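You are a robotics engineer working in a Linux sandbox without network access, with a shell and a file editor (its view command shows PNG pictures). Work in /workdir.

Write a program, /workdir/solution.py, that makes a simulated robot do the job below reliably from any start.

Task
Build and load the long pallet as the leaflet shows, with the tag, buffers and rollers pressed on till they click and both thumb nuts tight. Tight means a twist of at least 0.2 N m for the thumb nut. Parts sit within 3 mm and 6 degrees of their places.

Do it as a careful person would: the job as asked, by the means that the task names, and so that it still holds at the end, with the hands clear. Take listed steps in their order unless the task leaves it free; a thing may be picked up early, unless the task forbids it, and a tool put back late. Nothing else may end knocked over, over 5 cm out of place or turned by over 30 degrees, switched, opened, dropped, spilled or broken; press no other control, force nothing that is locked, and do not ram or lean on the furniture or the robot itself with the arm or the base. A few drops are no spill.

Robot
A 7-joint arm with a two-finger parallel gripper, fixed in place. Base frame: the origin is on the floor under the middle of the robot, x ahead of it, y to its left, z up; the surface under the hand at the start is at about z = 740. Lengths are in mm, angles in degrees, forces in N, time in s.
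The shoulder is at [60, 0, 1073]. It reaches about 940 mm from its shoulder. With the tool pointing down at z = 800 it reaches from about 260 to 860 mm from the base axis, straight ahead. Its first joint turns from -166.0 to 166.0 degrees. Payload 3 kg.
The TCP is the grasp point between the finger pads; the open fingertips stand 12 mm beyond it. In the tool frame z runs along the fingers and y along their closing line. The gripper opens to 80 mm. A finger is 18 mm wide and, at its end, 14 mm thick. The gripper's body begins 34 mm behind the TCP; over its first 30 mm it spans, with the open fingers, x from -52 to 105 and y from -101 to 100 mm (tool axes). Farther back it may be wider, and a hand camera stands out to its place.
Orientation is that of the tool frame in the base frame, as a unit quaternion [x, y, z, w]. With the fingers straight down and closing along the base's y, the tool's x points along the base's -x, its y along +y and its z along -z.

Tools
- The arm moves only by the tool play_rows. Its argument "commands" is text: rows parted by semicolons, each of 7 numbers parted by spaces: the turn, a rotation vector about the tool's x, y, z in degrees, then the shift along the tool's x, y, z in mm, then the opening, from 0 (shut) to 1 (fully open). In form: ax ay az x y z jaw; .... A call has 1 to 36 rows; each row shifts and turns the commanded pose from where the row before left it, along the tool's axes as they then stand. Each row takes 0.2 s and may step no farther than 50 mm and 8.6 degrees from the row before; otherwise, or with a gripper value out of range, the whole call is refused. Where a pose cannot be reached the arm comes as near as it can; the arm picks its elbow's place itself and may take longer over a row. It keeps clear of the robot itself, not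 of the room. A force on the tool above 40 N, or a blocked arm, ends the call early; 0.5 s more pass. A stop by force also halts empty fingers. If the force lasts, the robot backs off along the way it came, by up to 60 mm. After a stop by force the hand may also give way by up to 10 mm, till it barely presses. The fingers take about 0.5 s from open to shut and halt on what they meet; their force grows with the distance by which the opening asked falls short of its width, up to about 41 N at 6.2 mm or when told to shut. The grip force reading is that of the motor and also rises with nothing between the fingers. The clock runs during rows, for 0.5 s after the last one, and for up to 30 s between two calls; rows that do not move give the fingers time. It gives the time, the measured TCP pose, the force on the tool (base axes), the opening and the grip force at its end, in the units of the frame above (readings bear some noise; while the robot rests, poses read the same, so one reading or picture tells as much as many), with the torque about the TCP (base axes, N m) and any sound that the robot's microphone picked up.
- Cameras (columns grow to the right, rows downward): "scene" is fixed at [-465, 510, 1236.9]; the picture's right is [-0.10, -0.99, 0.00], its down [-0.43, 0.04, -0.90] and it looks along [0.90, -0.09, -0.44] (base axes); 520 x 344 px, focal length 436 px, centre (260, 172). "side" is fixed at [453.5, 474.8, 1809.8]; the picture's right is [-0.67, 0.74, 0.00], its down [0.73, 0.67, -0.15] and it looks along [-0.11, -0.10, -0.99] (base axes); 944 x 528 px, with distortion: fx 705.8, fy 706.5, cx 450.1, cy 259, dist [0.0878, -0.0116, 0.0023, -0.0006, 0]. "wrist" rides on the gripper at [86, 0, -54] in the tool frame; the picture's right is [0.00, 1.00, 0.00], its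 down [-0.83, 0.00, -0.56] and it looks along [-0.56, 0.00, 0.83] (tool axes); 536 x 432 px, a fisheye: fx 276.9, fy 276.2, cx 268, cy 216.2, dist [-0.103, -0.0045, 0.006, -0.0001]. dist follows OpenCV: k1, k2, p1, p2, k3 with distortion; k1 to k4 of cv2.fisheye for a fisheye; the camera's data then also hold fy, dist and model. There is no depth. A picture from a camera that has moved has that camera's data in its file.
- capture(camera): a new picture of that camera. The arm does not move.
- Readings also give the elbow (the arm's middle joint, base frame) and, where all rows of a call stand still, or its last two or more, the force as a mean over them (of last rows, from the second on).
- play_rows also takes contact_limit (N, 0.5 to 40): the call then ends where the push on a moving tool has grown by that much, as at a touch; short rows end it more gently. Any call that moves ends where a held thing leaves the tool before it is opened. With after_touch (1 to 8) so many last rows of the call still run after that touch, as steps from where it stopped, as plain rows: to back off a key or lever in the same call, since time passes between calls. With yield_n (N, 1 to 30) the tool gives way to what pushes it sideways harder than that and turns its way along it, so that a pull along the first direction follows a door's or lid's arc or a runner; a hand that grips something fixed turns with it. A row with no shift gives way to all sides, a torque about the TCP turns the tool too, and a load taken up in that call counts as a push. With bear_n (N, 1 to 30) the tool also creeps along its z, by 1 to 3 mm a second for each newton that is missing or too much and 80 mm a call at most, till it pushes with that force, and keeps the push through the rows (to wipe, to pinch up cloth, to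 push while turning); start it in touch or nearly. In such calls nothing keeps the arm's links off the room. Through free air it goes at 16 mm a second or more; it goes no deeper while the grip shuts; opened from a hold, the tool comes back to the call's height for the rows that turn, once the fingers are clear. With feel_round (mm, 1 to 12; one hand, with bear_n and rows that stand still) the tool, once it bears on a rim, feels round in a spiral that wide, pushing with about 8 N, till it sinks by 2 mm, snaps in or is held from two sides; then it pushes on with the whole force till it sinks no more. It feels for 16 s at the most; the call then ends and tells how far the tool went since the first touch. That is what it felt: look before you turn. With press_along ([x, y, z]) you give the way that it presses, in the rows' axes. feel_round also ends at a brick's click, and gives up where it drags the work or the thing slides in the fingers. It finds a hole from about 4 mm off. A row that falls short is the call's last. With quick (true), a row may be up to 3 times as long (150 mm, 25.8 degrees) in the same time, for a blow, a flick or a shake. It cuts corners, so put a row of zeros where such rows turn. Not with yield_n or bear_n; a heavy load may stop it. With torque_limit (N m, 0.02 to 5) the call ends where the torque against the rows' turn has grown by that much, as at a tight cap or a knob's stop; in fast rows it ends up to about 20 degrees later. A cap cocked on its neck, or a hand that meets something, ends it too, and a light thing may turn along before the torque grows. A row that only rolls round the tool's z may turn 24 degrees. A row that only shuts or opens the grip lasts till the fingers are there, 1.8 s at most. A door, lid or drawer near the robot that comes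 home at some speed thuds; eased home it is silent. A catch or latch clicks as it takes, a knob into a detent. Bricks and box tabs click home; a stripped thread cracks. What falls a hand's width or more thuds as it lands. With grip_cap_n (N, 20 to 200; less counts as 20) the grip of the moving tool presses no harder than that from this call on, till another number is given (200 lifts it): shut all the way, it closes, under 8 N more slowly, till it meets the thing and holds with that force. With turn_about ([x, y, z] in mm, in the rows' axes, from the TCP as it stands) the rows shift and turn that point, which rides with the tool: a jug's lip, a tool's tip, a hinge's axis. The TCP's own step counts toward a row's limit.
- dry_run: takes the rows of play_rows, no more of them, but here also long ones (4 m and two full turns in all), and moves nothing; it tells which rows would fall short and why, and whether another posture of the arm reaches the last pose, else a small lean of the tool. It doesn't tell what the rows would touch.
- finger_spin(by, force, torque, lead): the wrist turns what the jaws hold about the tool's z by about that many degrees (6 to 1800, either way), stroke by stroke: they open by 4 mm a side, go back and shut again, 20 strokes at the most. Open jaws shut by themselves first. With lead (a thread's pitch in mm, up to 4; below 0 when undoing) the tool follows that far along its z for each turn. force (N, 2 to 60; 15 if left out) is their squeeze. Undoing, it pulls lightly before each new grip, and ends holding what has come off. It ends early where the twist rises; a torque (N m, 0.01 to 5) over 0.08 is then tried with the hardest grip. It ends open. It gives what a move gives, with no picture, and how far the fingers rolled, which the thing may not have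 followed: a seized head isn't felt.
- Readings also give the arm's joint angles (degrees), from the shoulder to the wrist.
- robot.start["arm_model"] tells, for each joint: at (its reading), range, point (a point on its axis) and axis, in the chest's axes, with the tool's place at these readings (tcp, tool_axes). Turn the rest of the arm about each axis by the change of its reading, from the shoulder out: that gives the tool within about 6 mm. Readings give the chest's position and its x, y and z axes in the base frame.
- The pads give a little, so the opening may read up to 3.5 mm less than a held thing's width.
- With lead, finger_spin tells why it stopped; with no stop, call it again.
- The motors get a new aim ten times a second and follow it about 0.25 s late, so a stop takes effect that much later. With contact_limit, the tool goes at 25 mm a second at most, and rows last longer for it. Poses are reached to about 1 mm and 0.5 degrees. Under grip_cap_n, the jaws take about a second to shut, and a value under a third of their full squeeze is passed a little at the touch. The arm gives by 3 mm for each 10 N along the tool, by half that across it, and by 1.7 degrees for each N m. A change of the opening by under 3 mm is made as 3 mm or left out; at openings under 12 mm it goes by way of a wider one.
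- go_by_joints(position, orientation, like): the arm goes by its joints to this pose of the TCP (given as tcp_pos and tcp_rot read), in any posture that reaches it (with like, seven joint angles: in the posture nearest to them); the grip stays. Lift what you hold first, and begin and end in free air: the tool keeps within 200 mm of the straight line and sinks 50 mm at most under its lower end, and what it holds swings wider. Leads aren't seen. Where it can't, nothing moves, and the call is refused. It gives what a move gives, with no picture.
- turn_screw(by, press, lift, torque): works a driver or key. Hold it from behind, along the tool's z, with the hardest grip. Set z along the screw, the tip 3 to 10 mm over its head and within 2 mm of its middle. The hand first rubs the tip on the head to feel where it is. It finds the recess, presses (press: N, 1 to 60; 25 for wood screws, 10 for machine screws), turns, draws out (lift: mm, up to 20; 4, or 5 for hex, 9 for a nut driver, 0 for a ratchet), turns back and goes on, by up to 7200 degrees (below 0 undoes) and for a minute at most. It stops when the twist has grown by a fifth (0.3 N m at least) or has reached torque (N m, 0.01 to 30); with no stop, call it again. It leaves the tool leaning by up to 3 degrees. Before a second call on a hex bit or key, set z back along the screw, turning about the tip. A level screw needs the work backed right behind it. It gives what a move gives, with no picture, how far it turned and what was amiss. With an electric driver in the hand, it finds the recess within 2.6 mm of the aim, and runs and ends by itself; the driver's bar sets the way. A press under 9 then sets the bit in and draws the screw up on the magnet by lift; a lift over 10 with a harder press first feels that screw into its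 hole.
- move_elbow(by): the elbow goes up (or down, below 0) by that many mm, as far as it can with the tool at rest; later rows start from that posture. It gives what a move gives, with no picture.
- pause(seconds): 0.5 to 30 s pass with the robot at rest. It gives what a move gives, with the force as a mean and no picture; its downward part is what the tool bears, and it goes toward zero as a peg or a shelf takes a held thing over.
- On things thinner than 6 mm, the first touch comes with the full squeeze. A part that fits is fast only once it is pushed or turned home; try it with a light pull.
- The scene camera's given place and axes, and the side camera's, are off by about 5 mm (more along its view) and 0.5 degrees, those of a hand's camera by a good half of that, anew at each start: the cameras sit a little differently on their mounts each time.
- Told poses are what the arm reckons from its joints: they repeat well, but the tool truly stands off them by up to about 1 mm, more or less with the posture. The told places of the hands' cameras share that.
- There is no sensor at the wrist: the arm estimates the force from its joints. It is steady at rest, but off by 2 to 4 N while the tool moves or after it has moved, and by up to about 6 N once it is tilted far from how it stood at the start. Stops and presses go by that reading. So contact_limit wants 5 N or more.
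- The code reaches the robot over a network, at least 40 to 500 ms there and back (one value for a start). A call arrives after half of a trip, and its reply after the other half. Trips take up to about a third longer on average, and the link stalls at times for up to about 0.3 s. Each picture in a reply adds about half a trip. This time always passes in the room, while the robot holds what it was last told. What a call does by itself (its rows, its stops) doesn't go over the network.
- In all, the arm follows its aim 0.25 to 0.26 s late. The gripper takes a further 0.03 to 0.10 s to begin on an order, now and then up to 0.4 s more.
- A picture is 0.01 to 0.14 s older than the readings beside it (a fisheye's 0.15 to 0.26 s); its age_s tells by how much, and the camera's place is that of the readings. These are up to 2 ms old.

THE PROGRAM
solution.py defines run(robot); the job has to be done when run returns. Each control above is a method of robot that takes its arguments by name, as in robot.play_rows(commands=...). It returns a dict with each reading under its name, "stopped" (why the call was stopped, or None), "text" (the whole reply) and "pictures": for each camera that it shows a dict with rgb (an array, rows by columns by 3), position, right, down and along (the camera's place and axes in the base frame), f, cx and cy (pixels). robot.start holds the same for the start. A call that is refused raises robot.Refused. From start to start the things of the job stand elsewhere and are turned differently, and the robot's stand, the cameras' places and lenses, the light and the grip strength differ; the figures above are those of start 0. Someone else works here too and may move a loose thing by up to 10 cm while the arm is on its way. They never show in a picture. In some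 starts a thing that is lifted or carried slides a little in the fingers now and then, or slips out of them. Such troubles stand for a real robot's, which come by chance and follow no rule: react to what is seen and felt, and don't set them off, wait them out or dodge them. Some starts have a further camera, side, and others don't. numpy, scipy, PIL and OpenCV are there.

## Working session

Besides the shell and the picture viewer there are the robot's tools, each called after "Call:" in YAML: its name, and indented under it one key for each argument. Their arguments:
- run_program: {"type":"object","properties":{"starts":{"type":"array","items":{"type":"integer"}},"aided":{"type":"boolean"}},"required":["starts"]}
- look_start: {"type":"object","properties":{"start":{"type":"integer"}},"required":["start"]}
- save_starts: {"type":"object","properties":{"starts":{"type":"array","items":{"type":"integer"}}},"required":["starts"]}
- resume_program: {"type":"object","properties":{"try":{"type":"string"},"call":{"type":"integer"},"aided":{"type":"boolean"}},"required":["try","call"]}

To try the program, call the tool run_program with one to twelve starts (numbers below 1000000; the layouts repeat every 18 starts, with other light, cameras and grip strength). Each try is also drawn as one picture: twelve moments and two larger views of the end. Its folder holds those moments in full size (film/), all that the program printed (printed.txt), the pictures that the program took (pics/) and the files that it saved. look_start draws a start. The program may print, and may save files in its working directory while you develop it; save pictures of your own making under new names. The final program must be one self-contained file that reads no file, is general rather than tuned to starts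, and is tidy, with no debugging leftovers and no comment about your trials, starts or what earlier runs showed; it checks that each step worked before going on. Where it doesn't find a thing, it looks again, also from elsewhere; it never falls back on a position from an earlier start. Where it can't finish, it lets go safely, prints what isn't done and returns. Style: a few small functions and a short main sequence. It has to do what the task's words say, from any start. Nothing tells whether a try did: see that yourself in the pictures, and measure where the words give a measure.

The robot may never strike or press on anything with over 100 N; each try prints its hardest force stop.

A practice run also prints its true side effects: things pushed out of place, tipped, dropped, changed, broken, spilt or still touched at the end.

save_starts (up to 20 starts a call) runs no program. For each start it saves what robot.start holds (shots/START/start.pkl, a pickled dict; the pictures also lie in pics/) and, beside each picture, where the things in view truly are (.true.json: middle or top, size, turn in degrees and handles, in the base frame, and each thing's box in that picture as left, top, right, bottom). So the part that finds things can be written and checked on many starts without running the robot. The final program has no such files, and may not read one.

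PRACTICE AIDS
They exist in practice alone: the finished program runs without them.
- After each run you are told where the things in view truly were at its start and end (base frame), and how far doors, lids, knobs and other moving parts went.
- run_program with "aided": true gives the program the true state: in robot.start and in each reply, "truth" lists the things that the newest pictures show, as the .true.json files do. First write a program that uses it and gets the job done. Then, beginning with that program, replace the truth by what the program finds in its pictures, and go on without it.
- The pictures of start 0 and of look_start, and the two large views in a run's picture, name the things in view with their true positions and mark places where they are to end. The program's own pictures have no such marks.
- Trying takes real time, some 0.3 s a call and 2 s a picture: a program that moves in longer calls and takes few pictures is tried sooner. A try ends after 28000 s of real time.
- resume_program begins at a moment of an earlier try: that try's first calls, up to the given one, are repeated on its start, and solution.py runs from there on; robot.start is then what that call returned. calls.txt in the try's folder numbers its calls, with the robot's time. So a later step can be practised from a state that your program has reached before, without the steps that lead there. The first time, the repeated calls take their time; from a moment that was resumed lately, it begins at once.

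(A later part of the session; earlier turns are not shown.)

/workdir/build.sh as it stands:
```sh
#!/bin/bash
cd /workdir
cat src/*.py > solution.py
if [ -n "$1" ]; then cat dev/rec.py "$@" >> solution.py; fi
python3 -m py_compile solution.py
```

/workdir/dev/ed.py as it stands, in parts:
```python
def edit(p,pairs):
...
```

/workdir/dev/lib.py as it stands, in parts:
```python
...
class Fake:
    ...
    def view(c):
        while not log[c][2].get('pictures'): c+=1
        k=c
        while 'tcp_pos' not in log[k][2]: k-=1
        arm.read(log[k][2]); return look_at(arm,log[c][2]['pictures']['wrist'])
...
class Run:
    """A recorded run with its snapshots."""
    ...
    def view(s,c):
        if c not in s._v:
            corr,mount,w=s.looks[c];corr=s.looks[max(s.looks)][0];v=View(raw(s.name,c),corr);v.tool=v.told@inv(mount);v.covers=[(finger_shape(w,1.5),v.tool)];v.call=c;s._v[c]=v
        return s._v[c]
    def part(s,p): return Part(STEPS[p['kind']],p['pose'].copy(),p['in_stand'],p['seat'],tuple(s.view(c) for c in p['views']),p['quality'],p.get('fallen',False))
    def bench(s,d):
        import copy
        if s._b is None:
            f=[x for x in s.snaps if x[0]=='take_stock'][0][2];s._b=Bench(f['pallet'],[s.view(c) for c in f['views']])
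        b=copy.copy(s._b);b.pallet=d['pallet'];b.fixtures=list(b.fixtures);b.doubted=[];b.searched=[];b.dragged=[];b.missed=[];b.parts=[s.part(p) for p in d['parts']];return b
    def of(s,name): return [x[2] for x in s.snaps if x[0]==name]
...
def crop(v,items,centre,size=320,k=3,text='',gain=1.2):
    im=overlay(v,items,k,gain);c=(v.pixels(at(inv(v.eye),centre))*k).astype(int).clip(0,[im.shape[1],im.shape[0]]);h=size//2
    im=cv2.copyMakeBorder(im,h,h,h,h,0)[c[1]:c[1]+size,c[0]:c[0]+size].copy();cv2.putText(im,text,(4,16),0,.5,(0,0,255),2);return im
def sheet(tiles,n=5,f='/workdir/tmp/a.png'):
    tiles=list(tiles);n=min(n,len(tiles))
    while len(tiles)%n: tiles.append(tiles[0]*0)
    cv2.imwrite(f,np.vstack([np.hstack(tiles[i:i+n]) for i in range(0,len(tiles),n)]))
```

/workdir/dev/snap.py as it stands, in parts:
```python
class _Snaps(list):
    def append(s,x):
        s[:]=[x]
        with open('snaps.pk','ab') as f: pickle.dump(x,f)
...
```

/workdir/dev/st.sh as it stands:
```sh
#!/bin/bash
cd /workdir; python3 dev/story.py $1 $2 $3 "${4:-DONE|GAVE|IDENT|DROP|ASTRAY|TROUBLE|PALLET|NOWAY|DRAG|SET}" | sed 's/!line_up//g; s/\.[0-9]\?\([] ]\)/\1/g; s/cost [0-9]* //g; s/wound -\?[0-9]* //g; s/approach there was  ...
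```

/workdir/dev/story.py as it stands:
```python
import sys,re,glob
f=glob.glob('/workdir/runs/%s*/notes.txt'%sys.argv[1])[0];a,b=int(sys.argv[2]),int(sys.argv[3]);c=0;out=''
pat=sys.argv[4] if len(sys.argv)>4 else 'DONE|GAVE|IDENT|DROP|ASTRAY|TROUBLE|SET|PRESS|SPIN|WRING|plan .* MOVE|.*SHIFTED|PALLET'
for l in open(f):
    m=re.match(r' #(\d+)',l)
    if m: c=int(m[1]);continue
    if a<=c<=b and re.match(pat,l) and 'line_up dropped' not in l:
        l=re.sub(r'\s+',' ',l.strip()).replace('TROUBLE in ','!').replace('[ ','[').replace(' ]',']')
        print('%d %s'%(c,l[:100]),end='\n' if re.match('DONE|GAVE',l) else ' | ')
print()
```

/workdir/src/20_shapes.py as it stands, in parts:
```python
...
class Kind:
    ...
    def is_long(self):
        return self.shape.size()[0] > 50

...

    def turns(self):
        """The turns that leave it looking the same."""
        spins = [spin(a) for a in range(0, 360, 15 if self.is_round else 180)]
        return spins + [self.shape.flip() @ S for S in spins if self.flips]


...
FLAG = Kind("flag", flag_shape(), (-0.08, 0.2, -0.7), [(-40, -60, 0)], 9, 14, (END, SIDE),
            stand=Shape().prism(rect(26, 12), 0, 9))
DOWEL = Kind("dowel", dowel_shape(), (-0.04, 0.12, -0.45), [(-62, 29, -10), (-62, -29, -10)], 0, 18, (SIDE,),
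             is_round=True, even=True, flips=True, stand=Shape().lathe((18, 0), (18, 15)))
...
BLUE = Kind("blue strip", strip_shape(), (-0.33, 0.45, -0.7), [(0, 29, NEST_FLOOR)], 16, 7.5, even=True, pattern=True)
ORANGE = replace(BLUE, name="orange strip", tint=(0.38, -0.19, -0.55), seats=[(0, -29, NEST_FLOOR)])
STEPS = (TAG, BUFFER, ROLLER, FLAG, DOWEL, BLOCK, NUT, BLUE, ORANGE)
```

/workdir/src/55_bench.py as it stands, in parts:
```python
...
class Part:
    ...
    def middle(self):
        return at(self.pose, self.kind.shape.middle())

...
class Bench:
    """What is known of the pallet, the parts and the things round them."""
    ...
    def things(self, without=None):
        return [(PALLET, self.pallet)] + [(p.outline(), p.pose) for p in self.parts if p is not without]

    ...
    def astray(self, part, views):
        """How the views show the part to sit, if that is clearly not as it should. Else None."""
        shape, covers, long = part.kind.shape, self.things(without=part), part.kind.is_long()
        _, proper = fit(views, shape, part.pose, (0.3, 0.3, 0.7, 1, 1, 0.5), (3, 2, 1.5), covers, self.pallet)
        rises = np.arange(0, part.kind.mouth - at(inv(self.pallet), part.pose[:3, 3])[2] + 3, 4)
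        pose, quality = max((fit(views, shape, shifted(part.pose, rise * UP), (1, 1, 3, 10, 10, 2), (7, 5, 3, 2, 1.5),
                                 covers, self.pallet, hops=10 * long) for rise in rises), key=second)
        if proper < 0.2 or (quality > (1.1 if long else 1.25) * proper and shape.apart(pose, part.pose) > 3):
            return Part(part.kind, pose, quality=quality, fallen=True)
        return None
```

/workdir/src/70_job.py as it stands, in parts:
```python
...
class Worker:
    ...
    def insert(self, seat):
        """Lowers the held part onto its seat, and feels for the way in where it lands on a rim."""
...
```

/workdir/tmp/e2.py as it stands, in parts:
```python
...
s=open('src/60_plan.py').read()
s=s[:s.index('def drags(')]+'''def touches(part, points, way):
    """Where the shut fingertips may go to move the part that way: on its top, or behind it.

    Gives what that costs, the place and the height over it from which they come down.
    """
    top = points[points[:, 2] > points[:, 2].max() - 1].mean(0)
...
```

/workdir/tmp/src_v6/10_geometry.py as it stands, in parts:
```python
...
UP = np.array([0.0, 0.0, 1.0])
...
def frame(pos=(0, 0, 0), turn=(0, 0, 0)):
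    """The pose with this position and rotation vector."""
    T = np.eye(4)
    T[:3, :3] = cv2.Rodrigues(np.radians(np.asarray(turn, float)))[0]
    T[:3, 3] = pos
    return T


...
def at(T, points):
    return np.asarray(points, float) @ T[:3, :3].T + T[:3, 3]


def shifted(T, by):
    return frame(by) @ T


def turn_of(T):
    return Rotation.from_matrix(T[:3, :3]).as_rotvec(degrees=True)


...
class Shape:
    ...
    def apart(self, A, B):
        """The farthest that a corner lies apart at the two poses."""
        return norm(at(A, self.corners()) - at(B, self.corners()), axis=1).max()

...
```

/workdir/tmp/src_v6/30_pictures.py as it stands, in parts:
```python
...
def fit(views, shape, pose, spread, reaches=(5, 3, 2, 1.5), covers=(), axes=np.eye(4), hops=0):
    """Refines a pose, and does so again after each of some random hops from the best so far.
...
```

```bash
cd /workdir && for s in $(seq 160 171); do echo "== $s"; dev/st.sh 028_start$s 0 9999 'IDENT|DROP|ASTRAY|TROUBLE|PALLET|NOWAY|DRAG|SET' 2>/dev/null | cut -c1-900; done; grep -l thud runs/028_start*/notes.txt; head -c 600 runs/028_start167/notes.txt
```

```text
== 160
263 SET DOWN [-240 30 -9] |  
== 161
46  the part slipped out of the fingers | 81 IDENT tag [-29 -25 10] tilt 88 trust 0.62 | 94 SET DOWN [-79 -119 -7] | 344  the part slipped out of the fingers | 379 IDENT nut [208 2 -9] tilt 0 trust 0.74 |  
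== 162
254 SET DOWN [-239 30 -9] | 338 SET DOWN [300 -28 -4] | 353 SET DOWN [300 -76 -7] |  
== 163
283  the part slipped out of the fingers | 318 IDENT nut [155 52 -8] tilt 0 trust 0.70 |  
== 164
119 ASTRAY roller [0 0.26 2.69] tilt 0 |  
== 165
 
== 166
296 SET DOWN [0 -120 -8] | 379 !set_down the part slipped out of the fingers | 414 IDENT nut [435 -106 -14] tilt 46 trust 0.74 | 472  the part slipped out of the fingers | 507 IDENT blue strip [-160 -180 -10] tilt 8 trust 0.74 |  
== 167
247 SET DOWN [-239 15 -9] | 286 SET DOWN [-239 15 -9] | 316  the part slipped out of the fingers | 351 IDENT nut [294 -178 -13] tilt 52 trust 0.71 | 408  the part slipped out of the fingers | 443 IDENT nut [381 -71 -17] tilt 179 trust 0.69 | 459 SET DOWN [298 -59 -3] | 477 SET DOWN [300 -60 -7] | 495 SET DOWN [280 -29 -3] | 508 SET DOWN [300 -14 -7] |  
== 168
146  the part slipped out of the fingers | 181 IDENT roller [-51 -33 6] tilt 1 trust 0.68 | 231  the part slipped out of the fingers | 266 IDENT flag [294 -105 -10] tilt 105 trust 0.63 | 281 SET DOWN [300 -43 -15] | 399 SET DOWN [-240 15 -9] | 557 ASTRAY flag [-0.48 1.15 -2.43] tilt 5 |  
== 169
 
== 170
67 !approach it was not where it had been seen | 102 IDENT buffer [103 -111 -8] tilt 0 trust 0.76 |  
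== 171
191  the part slipped out of the fingers | 226 IDENT flag [246 -112 3] tilt 0 trust 0.61 | 323 SET DOWN [-240 -29 -9] |  
 #1 capture
 #2 play 8  t 5.3 [451.7, 498.3, 973.2] F [-1.8, -1.4, 0.2] w 80.0  
 #3 capture
 #4 play 14  t 9.5 [479.4, 535.2, 846.6] F [-0.5, -0.1, 0.6] w 80.0  
 #5 capture
 #6 play 15  t 13.8 [451.0, 556.1, 851.9] F [1.2, 0.9, 0.1] w 80.0  
 #7 capture
 #8 play 8  t 16.8 [475.4, 531.6, 842.1] F [-0.5, -0.1, 2.4] w 80.0  
 #9 capture
 #10 play 8  t 19.7 [500.4, 506.8, 852.0] F [-2.0, 0.2, -0.2] w 80.0  
 #11 capture
 #12 play 16  t 24.3 [479.2, 534.4, 846.6] F [-0.4, -0.8, 0.8] w 80.0  
 #13 capture
 #14 play 12  t 28.1 [439.7, 495.9, 846.6] F [0.4, 1.2, -0.3] w 80.0  
 #15 capture
 #16 play
```

```bash
cd /workdir && grep -n -B12 -A14 'ASTRAY flag' runs/028_start168/notes.txt | cut -c1-190; echo; grep -n -B22 -A22 'ASTRAY roller' runs/028_start164/notes.txt | cut -c1-190; cat dev/pic.py dev/trace.py | head -120; grep -h ASTRAY runs/02[4-8]_start*/notes.txt | cut -c1-150
```

```text
726- #549 play 3 bear_n=8.0 feel_round=2 press_along=[-0.01  0.    1.  ] t 1255.5 [354.7, 552.5, 797.3] F [-0.4, 1.9, -0.5] w 29.1 row 3: it sank and bears again, or is held from two sides {
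727-I orange strip FEEL2 [-0.5 -0.9  0.7]
728- #550 play 2  t 1256.5 [354.7, 552.5, 797.2] F [0.3, 1.4, -0.6] w 35.1  
729- #551 play 4  t 1257.8 [355.1, 552.5, 832.0] F [0.3, 0.4, -1.4] w 35.1  
730- #552 capture
731- #553 play 12  t 1261.1 [347.1, 545.7, 836.1] F [-1.1, -0.6, -0.7] w 79.8  
732- #554 capture
733-sits orange strip
734-DONE orange strip
735- #555 capture
736- #556 play 3  t 1263.8 [296.7, 552.5, 836.1] F [-0.5, 1.2, -1.8] w 79.8  
737- #557 capture
738:ASTRAY flag [-0.48  1.15 -2.43] tilt 5
739- #558 capture
740- #559 play 4  t 1265.5 [389.1, 586.6, 835.8] F [-1.4, 3.3, -1.5] w 79.8  
741- #560 capture
742-sits blue strip
743- #561 capture
744- #562 play 3  t 1268.2 [347.1, 546.2, 836.6] F [-0.7, 0.4, -0.6] w 79.8  
745- #563 capture
746-sits orange strip
747- #564 dry_ 2  t None None F None w None  {'every row is in reach': ''}
748-plan flag (-40, -60, 0) cost 3.3 lean 5 wound -65 open 33 at [-41.2 -59.5  17.3] tilt 5
749- #565 play 3  t 1271.1 [304.0, 560.3, 827.9] F [-0.3, 0.0, -1.4] w 33.0  
750- #566 capture
751-examined [-0.47 -0.08  0.02] tilt 5
752- #567 dry_ 2  t None None F None w None  {'every row is in reach': ''}

132- #102 play 2  t 172.0 [554.4, 430.1, 785.6] F [0.3, -0.8, 1.3] w 36.2  
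133- #103 play 2  t 173.0 [554.4, 430.1, 785.6] F [0.4, -0.7, 1.4] w 36.2  
134- #104 play 2  t 174.0 [555.1, 429.9, 785.8] F [0.4, 0.0, 0.9] w 36.2  
135- #105 play 5 contact_limit=8 t 175.5 [554.8, 431.0, 762.4] F [0.0, -0.7, 1.0] w 36.2  
136- #106 play 2  t 176.7 [554.7, 430.9, 762.3] F [0.0, -1.5, 0.8] w 21.2  
137- #107 play 18  t 181.0 [328.5, 687.7, 809.0] F [1.3, 0.4, 0.1] w 21.2  
138- #108 capture
139-sight pallet [ 0.46  1.05 -0.06]
140- #109 play 2  t 182.2 [328.5, 687.9, 800.8] F [0.9, 0.6, 1.5] w 21.2  
141- #110 play 2  t 183.2 [330.6, 688.6, 800.8] F [0.0, 0.5, -0.7] w 21.2  
142- #111 play 2  t 184.2 [330.6, 688.6, 800.9] F [0.0, 0.5, -0.6] w 21.2  
143- #112 play 2  t 185.2 [330.7, 689.7, 800.8] F [-0.1, -0.6, -0.5] w 21.2  
144-lined [-0.8  0.3 19.4] lean 0
145- #113 play 17 contact_limit=6 t 189.0 [330.6, 689.5, 782.7] F [0.8, -1.3, 0.0] w 21.2 row 16: changed by as much as was asked 
146-I roller push6 [-0.6  0.2  1.3]
147- #114 play 10 contact_limit=22 t 191.5 [330.8, 689.6, 782.6] F [-0.4, -1.4, 2.6] w 21.2 row 10: changed by as much as was asked 
148-I roller push22 [-0.8  0.1  1.2]
149- #115 play 2  t 192.6 [331.0, 689.5, 781.7] F [0.5, 0.3, 1.0] w 27.3  
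150- #116 play 4  t 194.0 [331.0, 689.5, 816.2] F [1.1, -0.7, -0.5] w 27.3  
151- #117 capture
152- #118 play 2  t 195.2 [322.6, 681.2, 835.0] F [0.9, -0.4, 0.4] w 80.0  
153- #119 capture
154:ASTRAY roller [0.7  0.26 2.69] tilt 0
155- #120 dry_ 2  t None None F None w None  {'every row is in reach': ''}
156-plan roller (-114, 50, 2) cost 0.0 lean 0 wound -67 open 36 at [-113.7   50.7   11.7] tilt 0
157- #121 play 2  t 197.4 [330.1, 688.8, 816.5] F [0.4, -1.1, -0.2] w 35.7  
158- #122 capture
159-examined [-0.37 -0.14  0.02] tilt 0
160- #123 dry_ 2  t None None F None w None  {'every row is in reach': ''}
161-plan roller (-114, 50, 2) cost 0.1 lean 0 wound -74 open 36 at [-113.9   50.3   11.7] tilt 0
162- #124 play 2  t 198.9 [329.5, 688.5, 806.5] F [2.8, -0.7, 0.4] w 35.7  
163- #125 play 2  t 199.9 [329.7, 688.5, 806.7] F [2.7, -0.7, 0.3] w 35.7  
164- #126 play 5 contact_limit=8 t 201.5 [330.3, 688.4, 784.5] F [0.3, -0.4, -0.3] w 35.7  
165- #127 play 2  t 202.7 [330.3, 688.4, 784.6] F [0.2, -0.4, -0.1] w 20.9  
166- #128 play 6  t 204.5 [329.7, 688.3, 809.3] F [0.2, -1.7, -0.1] w 20.9  
167- #129 capture
168-sight pallet [ 0.37  0.97 -0.13]
169- #130 play 2  t 205.7 [329.9, 688.5, 800.0] F [1.6, -0.5, 0.8] w 20.9  
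170- #131 play 2  t 206.6 [331.1, 689.2, 800.4] F [1.7, 0.1, 0.3] w 20.9  
171- #132 play 2  t 207.6 [330.2, 689.4, 800.4] F [1.3, 0.5, -0.4] w 20.9  
172- #133 play 2  t 208.6 [330.1, 688.6, 800.4] F [1.9, 0.0, -0.3] w 20.9  
173-lined [ 0.4 -0.  18.6] lean 0
174- #134 play 16 contact_limit=6 t 211.7 [330.4, 688.5, 784.5] F [0.2, -0.5, 0.8] w 20.9 row 13: changed by as much as was asked 
175-I roller push6 [ 0.3 -0.3  2.7]
176- #135 play 10 contact_limit=22 t 214.1 [330.1, 688.4, 783.1] F [-1.1, -2.4, 1.8] w 20.9 row 9: changed by as much as was asked {'heard': 'snap'}
import sys,glob,json; sys.path.insert(0,'/workdir/dev')
from lib import *
def tile(run,c,pos,size=300,k=4,gain=1.3):
    v=View(raw(run,c));v.rgb=raw(run,c)['rgb'].astype(np.float32);s=int(run.split('start')[1]);return crop(v,[],at(true_pallet(s),pos),size,k,'%s %d'%(run[-2:],c),gain)
if __name__=='__main__':
    T=[]
    for a in sys.argv[1:]:
        run,cs,pos=a.split(':');T+=[tile(run,int(c),eval(pos)) for c in cs.split(',')]
    sheet(T,4)

def _trace(cls,name,fmt):
    f=getattr(cls,name)
    def g(self,*a,**k):
        pre=getattr(getattr(self,'hold',None),'held',None)
        try: r=f(self,*a,**k)
        except Trouble as e:
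            if not getattr(e,'noted',0): note('TROUBLE in',name,e);e.noted=1
            raise
        s=fmt(self,r,pre,*a,**k)
        if s: note(s)
        return r
    setattr(cls,name,g)
_G={}
def _loc(b,p): return at(inv(b.pallet),p.middle()).round(1)
def _ch(s,r,pre,parts,seat):
    h=r[0]
    if h is None: return 'NOWAY %s at %s'%(parts[0].kind.name,_loc(s.bench,parts[0]))
    return 'plan %s %s cost %.1f lean %d wound %d open %d at %s tilt %d'%(h.part.kind.name,seat if r[1] else 'MOVE',h.cost,lean_of(h.tool()),wound(h.tool()),h.opening,_loc(s.bench,h.part),h.part.tilt())
_trace(Worker,'choose',_ch)
_trace(Bench,'examine',lambda s,r,pre,p,v:'examined None' if r is None else 'examined %s tilt %d'%(r.middle()-p.middle(),r.tilt()))
_trace(Bench,'take_stock',lambda s,r,pre,v:'STOCK '+' '.join('%s(%d,%d)%.2f%s'%(p.kind.name[:3],*_loc(s,p)[:2],p.quality,'/%d'%p.tilt() if p.tilt()>5 else '') for p in s.parts if p.seat is None)+' LACKS '*any(map(s.lacks,STEPS)))
_trace(Bench,'astray',lambda s,r,pre,p,v:'sits %s'%p.kind.name if r is None else 'ASTRAY %s %s tilt %d'%(p.kind.name,r.middle()-p.middle(),r.tilt()))
def _si(s,r,pre):
    h=s.hold;m=h.part.kind.shape.middle()
    return 'sight pallet %s'%at(inv(s.bench.pallet),r[:3,3])+('' if h.held is pre else ' SHIFTED %s %s'%(at(h.held,m)-at(pre,m),turn_of(h.held@inv(pre))))
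_trace(Worker,'sight',_si)
def _lu(s,r,pre,seat): _G['goal']=r;_G['name']=s.hold.part.kind.name;return 'lined %s lean %d'%(_off(s.arm),lean_of(r))
def _off(arm):
    g=_G['goal'];d=(arm.pose-g)[:3,3];x=g[:3,0]*(1,1,0);x/=norm(x);return np.array([d@x,d@g[:3,1],d[2]]).round(1)
_trace(Worker,'line_up',_lu)
_trace(Arm,'push',lambda s,r,pre,by,force,step=0:'I %s push%d %s'%(_G['name'],force,_off(s)) if 'goal' in _G else '')
_trace(Arm,'feel',lambda s,r,pre,w,force:'I %s FEEL%d %s'%(_G['name'],w,_off(s)))
_trace(Worker,'insert',lambda s,r,pre,seat:_G.pop('goal') is None and '')
_trace(Worker,'recover',lambda s,r,pre:'recovered')
_trace(Worker,'set_down',lambda s,r,pre:'SET DOWN at %s'%_loc(s.bench,s.bench.parts[-1]))
_trace(Worker,'press',lambda s,r,pre,k,seat,f:'PRESS %s %d clicks %d'%(k.name,f,s.arm.clicks))
_trace(Arm,'screw',lambda s,r,pre,by:'SPIN %s'%(r,))
_trace(Worker,'wring',lambda s,r,pre:'WRING %s'%r)
_trace(Changes,'spots',lambda s,r,pre:'spots %s %s'%(s.kind.name,np.round(r).tolist()))
_trace(Changes,'identify',lambda s,r,pre,spot,close:'IDENT %s at %s tilt %d trust %.2f'%(r.kind.name,_loc(s.bench,r),r.tilt(),s.trust(r)))
_trace(Arm,'draw',lambda s,r,pre,by,force:'DRAG by %s'%by.round())
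def _rl(s,r,pre,v):
    p=_G.setdefault('pallet0',s.pallet)
    return '' if p is s.pallet else 'PALLET at %s %s'%((inv(p)@s.pallet)[:3,3],turn_of(inv(p)@s.pallet))
_trace(Bench,'relocate',_rl)
_tstock=Bench.take_stock
def _ts(s,v): _G.setdefault('pallet0',s.pallet);return _tstock(s,v)
Bench.take_stock=_ts
_at=attempt
def attempt(worker,kind,seat):
    try: _at(worker,kind,seat)
    except Trouble: raise
    except Exception as e: note('GAVE UP',kind.name,e);note(traceback.format_exc());raise
    if (kind,seat) not in to_do(worker): note('DONE',kind.name)
_trace(Bench,'review_seats',lambda s,r,pre,v:'TROUBLE in seats KNOCKED OUT %s'%[k.name for k in s.lacking()] if s.lacking() else '')
for _n in ('approach','pick','search','inspect','start','let_go','reach_nut'): _trace(Worker,_n,lambda *a,**k:_G.pop('goal',0) is None and '')
ASTRAY flag [-1.02 -1.52 -0.76] tilt 4
ASTRAY flag [-0.55 -1.56 -0.39] tilt 4
ASTRAY roller [0.7  0.26 2.69] tilt 0
ASTRAY flag [-0.48  1.15 -2.43] tilt 5
```

```bash
cd /workdir && cat dev/lib.py dev/snap.py dev/full.py; sed -n 288,308p src/55_bench.py
```

```text
import glob,pickle,json,sys,time,os
exec(compile(''.join(open(f).read() for f in sorted(glob.glob('/workdir/src/*.py'))),'sol','exec'))
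from cam import tagframe
np.set_printoptions(suppress=True,linewidth=200,precision=2)
def true_pallet(i):
    o,R=tagframe(i%18);return frame(o+R@[-305,57,765],(0,0,-45))
def truth(i):
    T={}
    for c in ['side','wrist','scene']:
        for t in json.load(open(f'/workdir/shots/{i%18}/pics/000_{c}.true.json'))['things']: T[(t['name'],tuple(t['centre']))]=t
    return [t for t in T.values() if 'board' not in t['name']]
def overlay(v,items,k=3,gain=1.3):
    im=cv2.resize(cv2.convertScaleAbs(v.rgb[:,:,::-1],alpha=gain),None,fx=k,fy=k,interpolation=cv2.INTER_CUBIC)
    for sh,P in items:
        T=inv(v.eye)@P;e=sh.seen_edges(inv(T)[:3,3]);q=at(T,e[:,:3]);q=q[v.shows(q)]
        for p in v.pixels(q): cv2.circle(im,tuple(int(round(x)) for x in ((p+.5)*k-.5)*8),5,(0,255,0),-1,cv2.LINE_AA,3)
    return im
def look_at(arm,p):
    r=arm.robot; arm.robot=type('R',(),{'capture':lambda s,**k:{'pictures':{'wrist':p}}})()
    v=arm.look(); arm.robot=r; return v
class Fake:
    def __init__(s,log): s.start=log[0][2]; s.log=log; s.i=0
    def __getattr__(s,n):
        def f(**k): s.i+=1; return s.log[s.i][2]
        return f
def replay(run):
    log=pickle.load(open(glob.glob('/workdir/runs/%s*/log.pkl'%run)[0],'rb'))
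    arm=Arm(Fake(log));pallet=calibrate(arm,find_pallet(arm))[0]
    def view(c):
        while not log[c][2].get('pictures'): c+=1
        k=c
        while 'tcp_pos' not in log[k][2]: k-=1
        arm.read(log[k][2]); return look_at(arm,log[c][2]['pictures']['wrist'])
    return pallet,view,arm
def pickles(f):
    out=[]
    with open(f,'rb') as h:
        while True:
            try: out.append(pickle.load(h))
            except Exception: return out
_PICS={}
def raw(run,c):
    if run not in _PICS:
        d=glob.glob('/workdir/runs/%s*'%run)[0]
        caps=[int(l.split()[0]) for l in open(d+'/calls.txt') if l.strip().endswith('capture')]
        fs=sorted(glob.glob(d+'/pics/*_wrist.png'),key=lambda f:int(os.path.basename(f).split('_')[0]))
        _PICS[run]=dict(zip([0]+caps,fs))
    f=_PICS[run][c];p=json.load(open(f[:-3]+'json'));p['rgb']=cv2.imread(f)[:,:,::-1];return p
class Run:
    """A recorded run with its snapshots."""
    def __init__(s,name):
        d=glob.glob('/workdir/runs/%s*'%name)[0];s.name=os.path.basename(d)
        if os.path.exists(d+'/log.pk'): s.log=pickles(d+'/log.pk');S=pickles(d+'/snaps.pk')
        else: s.log=pickle.load(open(d+('/slim.pkl' if os.path.exists(d+'/slim.pkl') else '/log.pkl'),'rb'));S=pickle.load(open(d+'/snaps.pkl','rb'))
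        s.start=int(s.name.split('start')[1])
        s.looks={x[1]:x[2:] for x in S if x[0]=='look'};s.snaps=[x for x in S if x[0]!='look'];s._b=None;s._v={}
    def view(s,c):
        if c not in s._v:
            corr,mount,w=s.looks[c];corr=s.looks[max(s.looks)][0];v=View(raw(s.name,c),corr);v.tool=v.told@inv(mount);v.covers=[(finger_shape(w,1.5),v.tool)];v.call=c;s._v[c]=v
        return s._v[c]
    def part(s,p): return Part(STEPS[p['kind']],p['pose'].copy(),p['in_stand'],p['seat'],tuple(s.view(c) for c in p['views']),p['quality'],p.get('fallen',False))
    def bench(s,d):
        import copy
        if s._b is None:
            f=[x for x in s.snaps if x[0]=='take_stock'][0][2];s._b=Bench(f['pallet'],[s.view(c) for c in f['views']])
        b=copy.copy(s._b);b.pallet=d['pallet'];b.fixtures=list(b.fixtures);b.doubted=[];b.searched=[];b.dragged=[];b.missed=[];b.parts=[s.part(p) for p in d['parts']];return b
    def of(s,name): return [x[2] for x in s.snaps if x[0]==name]
    def true(s,c,name=''):
        """Things in view at that call, in the true pallet frame of the start."""
        for k in range(c,max(c-4,0),-1):
            o=[t for t in s.log[k][2].get('truth') or [] if name in t['name']]
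            if o: return o
        return []
    def tool(s,c):
        while 'tcp_pos' not in s.log[c][2]: c-=1
        r=s.log[c][2];return frame(r['tcp_pos'],Rotation.from_quat(r['tcp_rot']).as_rotvec(degrees=True))
def crop(v,items,centre,size=320,k=3,text='',gain=1.2):
    im=overlay(v,items,k,gain);c=(v.pixels(at(inv(v.eye),centre))*k).astype(int).clip(0,[im.shape[1],im.shape[0]]);h=size//2
    im=cv2.copyMakeBorder(im,h,h,h,h,0)[c[1]:c[1]+size,c[0]:c[0]+size].copy();cv2.putText(im,text,(4,16),0,.5,(0,0,255),2);return im
def sheet(tiles,n=5,f='/workdir/tmp/a.png'):
    tiles=list(tiles);n=min(n,len(tiles))
    while len(tiles)%n: tiles.append(tiles[0]*0)
    cv2.imwrite(f,np.vstack([np.hstack(tiles[i:i+n]) for i in range(0,len(tiles),n)]))

class _Snaps(list):
    def append(s,x):
        s[:]=[x]
        with open('snaps.pk','ab') as f: pickle.dump(x,f)
SNAPS=_Snaps()
def _p(p): return dict(kind=STEPS.index(p.kind),pose=p.pose.copy(),in_stand=p.in_stand,seat=p.seat,views=[v.call for v in p.views],quality=p.quality,fallen=p.fallen)
_look=Arm.look
def _dlook(self):
    v=_look(self); r=self.robot; v.call=(len(r.log)-1) if 'i' not in vars(r) else r.i
    SNAPS.append(('look',v.call,self.correction,self.mount,self.width)); return v
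Arm.look=_dlook
def _wrap(cls,name,info):
    f=getattr(cls,name)
    def g(self,*a,**k):
        b=self if cls is Bench else self.bench
        if not hasattr(b,'white'): return f(self,*a,**k)
        d=dict(pallet=b.pallet.copy(),parts=[_p(p) for p in b.parts],white=b.white,after=SNAPS[-1][1],**info(self,*a))
        SNAPS.append((name,SNAPS[-1][1],d)); return f(self,*a,**k)
    setattr(cls,name,g)
_wrap(Bench,'examine',lambda s,part,view:dict(part=_p(part),view=view.call))
_wrap(Bench,'take_stock',lambda s,views:dict(views=[v.call for v in views]))
_wrap(Bench,'astray',lambda s,part,views:dict(part=_p(part),index=s.parts.index(part),views=[v.call for v in views]))
_wrap(Bench,'review',lambda s,views:dict(views=[v.call for v in views]))
_ci=lambda s:dict(kind=STEPS.index(s.kind),views=[v.call for v in s.views],first=[v.call for v in s.bench.first_views],first_parts=[_p(p) for p in s.bench.first_parts])
_wrap(Changes,'spots',_ci)
_wrap(Changes,'identify',lambda s,spot,close:dict(spot=spot,close=[v.call for v in close],**_ci(s)))
_wrap(Worker,'choose',lambda s,parts,seat:dict(idx=[s.bench.parts.index(p) for p in parts],seat=seat,now=s.arm.aim.copy(),fixtures=[f[1] for f in s.bench.fixtures[3:]]))
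_wrap(Worker,'sight',lambda s,*a:dict(part=_p(s.hold.part),held=s.hold.held.copy()))
_wrap(Worker,'insert',lambda s,seat,*a:dict(part=_p(s.hold.part),held=s.hold.held.copy(),seat=seat))
def snapped(main): return main
run=snapped(recorded(run))
    def refine(self, part, views):
        """How well the part fits the views as it rests on the ground, and the part as fitted."""
        for reaches in ((7, 5, 3), (2, 1.5)):
            start = part.pose if part.in_stand else self.settled(part)
            pose, quality = fit(views, part.outline(), start, (6, 6, 0.02, 0.02, 0.02, 12), reaches, self.things())
            part = replace(part, pose=pose, views=tuple(views))
        return self.rated(part, quality, views)

    def aslant(self, part, view, earlier):
        """As `refine`, for a part that may lean on something. Earlier views help to tell how."""
        shape, views = part.kind.shape, (view, *earlier[:2])
        pose, _ = fit(views, shape, part.pose, (6, 6, 4, 8, 8, 12), (7, 5, 3, 2, 1.5), self.things(), hops=30)
        pose, quality = fit([view], shape, pose, [0.2] * 6, (2, 1.5), self.things())
        return self.rated(replace(part, pose=pose, views=views), quality * self.footing(part.kind, pose), [view])

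    def polish(self, part, views, shifts=(5, 10)):
        """Refines the part from starting poses all round its own."""
        best = self.refine(part, views)
        for shift in shifts:
            part = best[1]
            for k, (x, y) in enumerate(disc(2 * shift, n=6)):
```

```bash
cd /workdir && grep -n 'ASTRAY flag' runs/02[4-8]_start*/notes.txt; cat > tmp/fa.py <<'E'
import sys; sys.path.insert(0,'/workdir/dev')
from lib import *
T=[]
for name in sys.argv[1:]:
    R=Run(name)
    for d in R.of('astray'):
        if STEPS[d['part']['kind']] is not FLAG: continue
        b=R.bench(d);p=b.parts[d['index']];V=[R.view(c) for c in d['views']]
        cov=b.things(without=p)
        pp,proper=fit(V,FLAG.shape,p.pose,(0.3,0.3,0.7,1,1,0.5),(3,2,1.5),cov,b.pallet)
        a=b.astray(p,V)
        print(name,d['views'],'proper %.2f'%proper, None if a is None else ('%.2f'%a.quality,(inv(p.pose)@a.pose)[:3,3],turn_of(inv(p.pose)@a.pose)))
        if a is not None:
            for v in V:
                T.append(crop(v,[(FLAG.shape,pp)],p.middle(),300,5,'proper %d'%v.call,1.6));T.append(crop(v,[(FLAG.shape,a.pose)],p.middle(),300,5,'astray',1.6))
sheet(T,4)
E
python3 tmp/fa.py $(grep -l 'ASTRAY flag' runs/02[4-8]_start*/notes.txt | cut -d/ -f2)
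```

```text
runs/024_start142/notes.txt:713:ASTRAY flag [-1.02 -1.52 -0.76] tilt 4
runs/027_start156/notes.txt:595:ASTRAY flag [-0.55 -1.56 -0.39] tilt 4
runs/028_start168/notes.txt:738:ASTRAY flag [-0.48  1.15 -2.43] tilt 5
024_start142 [192, 194] proper 0.54 None
024_start142 [539, 541] proper 0.38 ('0.52', array([ 0.5 , -3.27, -0.71]), array([-4.3 , -0.45, -0.28]))
024_start142 [734, 736] proper 0.62 None
024_start142 [743, 745] proper 0.51 None
027_start156 [221, 223] proper 0.69 None
027_start156 [442, 444] proper 0.51 ('0.66', array([ 1.06, -2.88, -0.34]), array([-4.03, -1.02, -0.83]))
027_start156 [467, 469] proper 0.70 None
027_start156 [476, 478] proper 0.66 None
028_start168 [319, 321] proper 0.71 None
028_start168 [555, 557] proper 0.37 ('0.48', array([-1.2 , -1.36, -2.34]), array([-5.32,  0.17,  0.95]))
028_start168 [581, 583] proper 0.42 None
028_start168 [590, 592] proper 0.56 None
```

View /workdir/tmp/a.png

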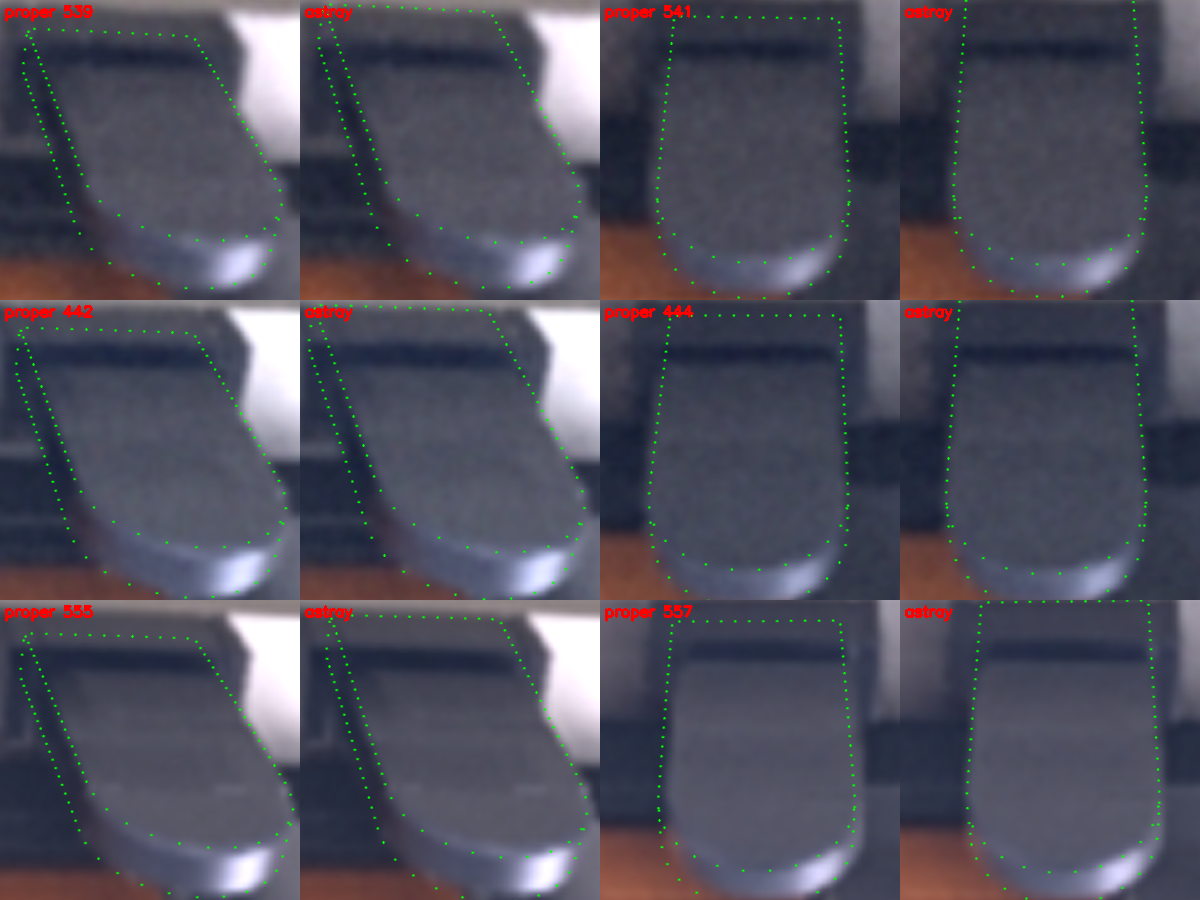

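```bash
cd /workdir && cat > tmp/fb.py <<'E'
import sys; sys.path.insert(0,'/workdir/dev')
from lib import *
class B:
    def __init__(s,R,d): s.pallet=d['pallet'];s.parts=[Part(STEPS[p['kind']],p['pose'],p['in_stand'],p['seat']) for p in d['parts']]
    things=Bench.things
for name in sys.argv[1:]:
    R=Run(name)
    for d in R.of('astray'):
        b=B(R,d);part=b.parts[d['index']];views=[R.view(c) for c in d['views']];self=b
        shape, covers, long = part.kind.shape, self.things(without=part), part.kind.is_long()
        _, proper = fit(views, shape, part.pose, (0.3, 0.3, 0.7, 1, 1, 0.5), (3, 2, 1.5), covers, self.pallet)
        rises = np.arange(0, part.kind.mouth - at(inv(self.pallet), part.pose[:3, 3])[2] + 3, 4)
        pose, quality = max((fit(views, shape, shifted(part.pose, rise * UP), (1, 1, 3, 10, 10, 2), (7, 5, 3, 2, 1.5),
                                 covers, self.pallet, hops=10 * long) for rise in rises), key=second)
        print(name,part.kind.name.replace(' ','_'),d['views'][0],'%.2f %.2f %.1f'%(proper,quality/proper,shape.apart(pose,part.pose)),'%.1f'%((at(pose,shape.middle())-part.middle())[2]),flush=True)
E
L=$(ls -d runs/02[478]_start* | cut -d/ -f2); A=$(echo "$L" | head -18); Bb=$(echo "$L" | tail -n +19)
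(timeout 550 python3 tmp/fb.py $A > tmp/fb1.txt 2>&1 &) ; timeout 550 python3 tmp/fb.py $Bb > tmp/fb2.txt 2>&1; sleep 15; cat tmp/fb1.txt tmp/fb2.txt > tmp/fb.txt; wc -l tmp/fb.txt; python3 - <<'E'
import numpy as np,collections
D=collections.defaultdict(list)
for l in open('/workdir/tmp/fb.txt'):
    w=l.split()
    if len(w)==7: D[w[1]].append((w[0],w[2],*map(float,w[3:])))
    else: print(l)
for k,v in D.items():
    a=np.array([x[2:] for x in v]);print(k,len(v),'proper min/med %.2f %.2f'%(a[:,0].min(),np.median(a[:,0])),'ratio max %.2f'%a[:,1].max(),'apart max %.1f'%a[:,2].max())
    for x in v:
        if (x[3]>1.08 and x[4]>2.2) or x[2]<0.3: print('   ',x)
E
```

```text
560 tmp/fb.txt
tag 36 proper min/med 0.54 0.64 ratio max 1.15 apart max 2.0
roller 24 proper min/med 0.18 0.67 ratio max 3.11 apart max 3.0
    ('024_start145', '155', 0.6, 1.09, 2.3, 1.5)
    ('027_start153', '120', 0.59, 1.11, 2.9, 2.6)
    ('028_start164', '117', 0.18, 3.11, 2.9, 2.7)
    ('028_start166', '117', 0.63, 1.13, 3.0, 2.8)
flag 76 proper min/med 0.37 0.59 ratio max 1.36 apart max 12.7
    ('024_start139', '447', 0.53, 1.14, 3.3, -0.3)
    ('024_start141', '186', 0.53, 1.18, 3.7, 1.0)
    ('024_start142', '539', 0.38, 1.36, 3.5, -0.8)
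    ('027_start148', '210', 0.53, 1.14, 3.7, 1.0)
    ('027_start156', '442', 0.51, 1.28, 3.2, -0.4)
    ('028_start168', '555', 0.37, 1.32, 3.8, -2.4)
dowel 72 proper min/med 0.41 0.57 ratio max 1.18 apart max 3.7
    ('024_start139', '217', 0.5, 1.12, 3.7, 2.9)
    ('028_start164', '234', 0.53, 1.13, 3.0, 2.1)
nest_block 70 proper min/med 0.51 0.63 ratio max 1.04 apart max 1.9
thumb_nut 138 proper min/med 0.52 0.76 ratio max 1.18 apart max 2.2
blue_strip 71 proper min/med 0.54 0.72 ratio max 1.27 apart max 3.1
    ('024_start140', '513', 0.54, 1.22, 2.9, 0.9)
    ('027_start154', '418', 0.69, 1.09, 2.3, -0.5)
orange_strip 71 proper min/med 0.59 0.77 ratio max 1.31 apart max 1.9
buffer 2 proper min/med 0.74 0.78 ratio max 1.02 apart max 1.9
```

```bash
cd /workdir && grep -h ASTRAY runs/02[0-3]_start*/notes.txt | cut -c1-100 | sort | head -40; cp -r src tmp/src_v7; python3 - <<'E'
import sys; sys.path.insert(0,'/workdir/dev')
from ed import edit
edit('src/20_shapes.py',[('''    def turns(self):
''','''    def leeway(self):
        """How far from its place it may seem to be. One whose foot is hidden in a socket is seen less exactly."""
        return 5.5 if self.stand else 3.2

    def turns(self):
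''')])
edit('src/55_bench.py',[('''        if proper < 0.2 or (quality > (1.1 if long else 1.25) * proper and shape.apart(pose, part.pose) > 3):
''','''        fits_better = quality > (1.1 if long else 1.25) * proper
        if proper < 0.2 or (fits_better and shape.apart(pose, part.pose) > part.kind.leeway()):
''')])
E
./build.sh && python3 dev/lint.py && diff tmp/solution_028.py solution.py; python3 tmp/fa.py 024_start142 027_start156 028_start168 2>&1 | head -12
```

```text
undefined set()
unused {'run'}
attrs? set()
long []
294a295,298
>     def leeway(self):
>         """How far from its place it may seem to be. One whose foot is hidden in a socket is seen less exactly."""
>         return 5.5 if self.stand else 3.2
> 
1118c1122,1123
<         if proper < 0.2 or (quality > (1.1 if long else 1.25) * proper and shape.apart(pose, part.pose) > 3):
---
>         fits_better = quality > (1.1 if long else 1.25) * proper
>         if proper < 0.2 or (fits_better and shape.apart(pose, part.pose) > part.kind.leeway()):
024_start142 [192, 194] proper 0.54 None
024_start142 [539, 541] proper 0.38 None
024_start142 [734, 736] proper 0.62 None
024_start142 [743, 745] proper 0.51 None
027_start156 [221, 223] proper 0.69 None
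027_start156 [442, 444] proper 0.51 None
027_start156 [467, 469] proper 0.70 None
027_start156 [476, 478] proper 0.66 None
028_start168 [319, 321] proper 0.71 None
028_start168 [555, 557] proper 0.37 None
028_start168 [581, 583] proper 0.42 None
028_start168 [590, 592] proper 0.56 None
```

```bash
cd /workdir && cat > tmp/fc.py <<'E'
import sys; sys.path.insert(0,'/workdir/dev')
from lib import *
import collections
class B:
    def __init__(s,R,d): s.pallet=d['pallet'];s.parts=[Part(STEPS[p['kind']],p['pose'],p['in_stand'],p['seat']) for p in d['parts']]
    things=Bench.things;astray=Bench.astray
C=collections.defaultdict(list)
for name in sys.argv[1:]:
    R=Run(name)
    for d in R.of('astray'):
        b=B(R,d);part=b.parts[d['index']];views=[R.view(c) for c in d['views']]
        if part.kind in (FLAG,DOWEL): part.pose=shifted(part.pose,-9*UP)
        elif part.kind in (BLUE,ORANGE): part.pose=part.pose@frame((44,0,0),(0,-2.9,0))@frame((-44,0,0))
        else: continue
        C[part.kind.name].append(b.astray(part,views) is not None)
for k,v in C.items(): print(k,sum(v),'of',len(v))
E
timeout 500 python3 tmp/fc.py 028_start160 028_start161 028_start162 028_start163 028_start164 028_start165 028_start166 028_start170
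```

```text
flag 15 of 16
dowel 16 of 16
blue strip 16 of 16
orange strip 16 of 16
```

```bash
cd /workdir && ./build.sh && cp solution.py tmp/solution_029.py && grep -nE 'open\(|pickle|truth|import os|print\(' solution.py
```

```text
811:def footprint(shape, T, cell):
1018:            filters = [footprint(shape, spin(yaw) @ resting(kind.shape, turn), mosaic.CELL) for yaw in yaws]
1860:        print(f"Stopped: {error}.")
1863:    print(f"Not done: {left}." if left else "The pallet is built and loaded.")
```

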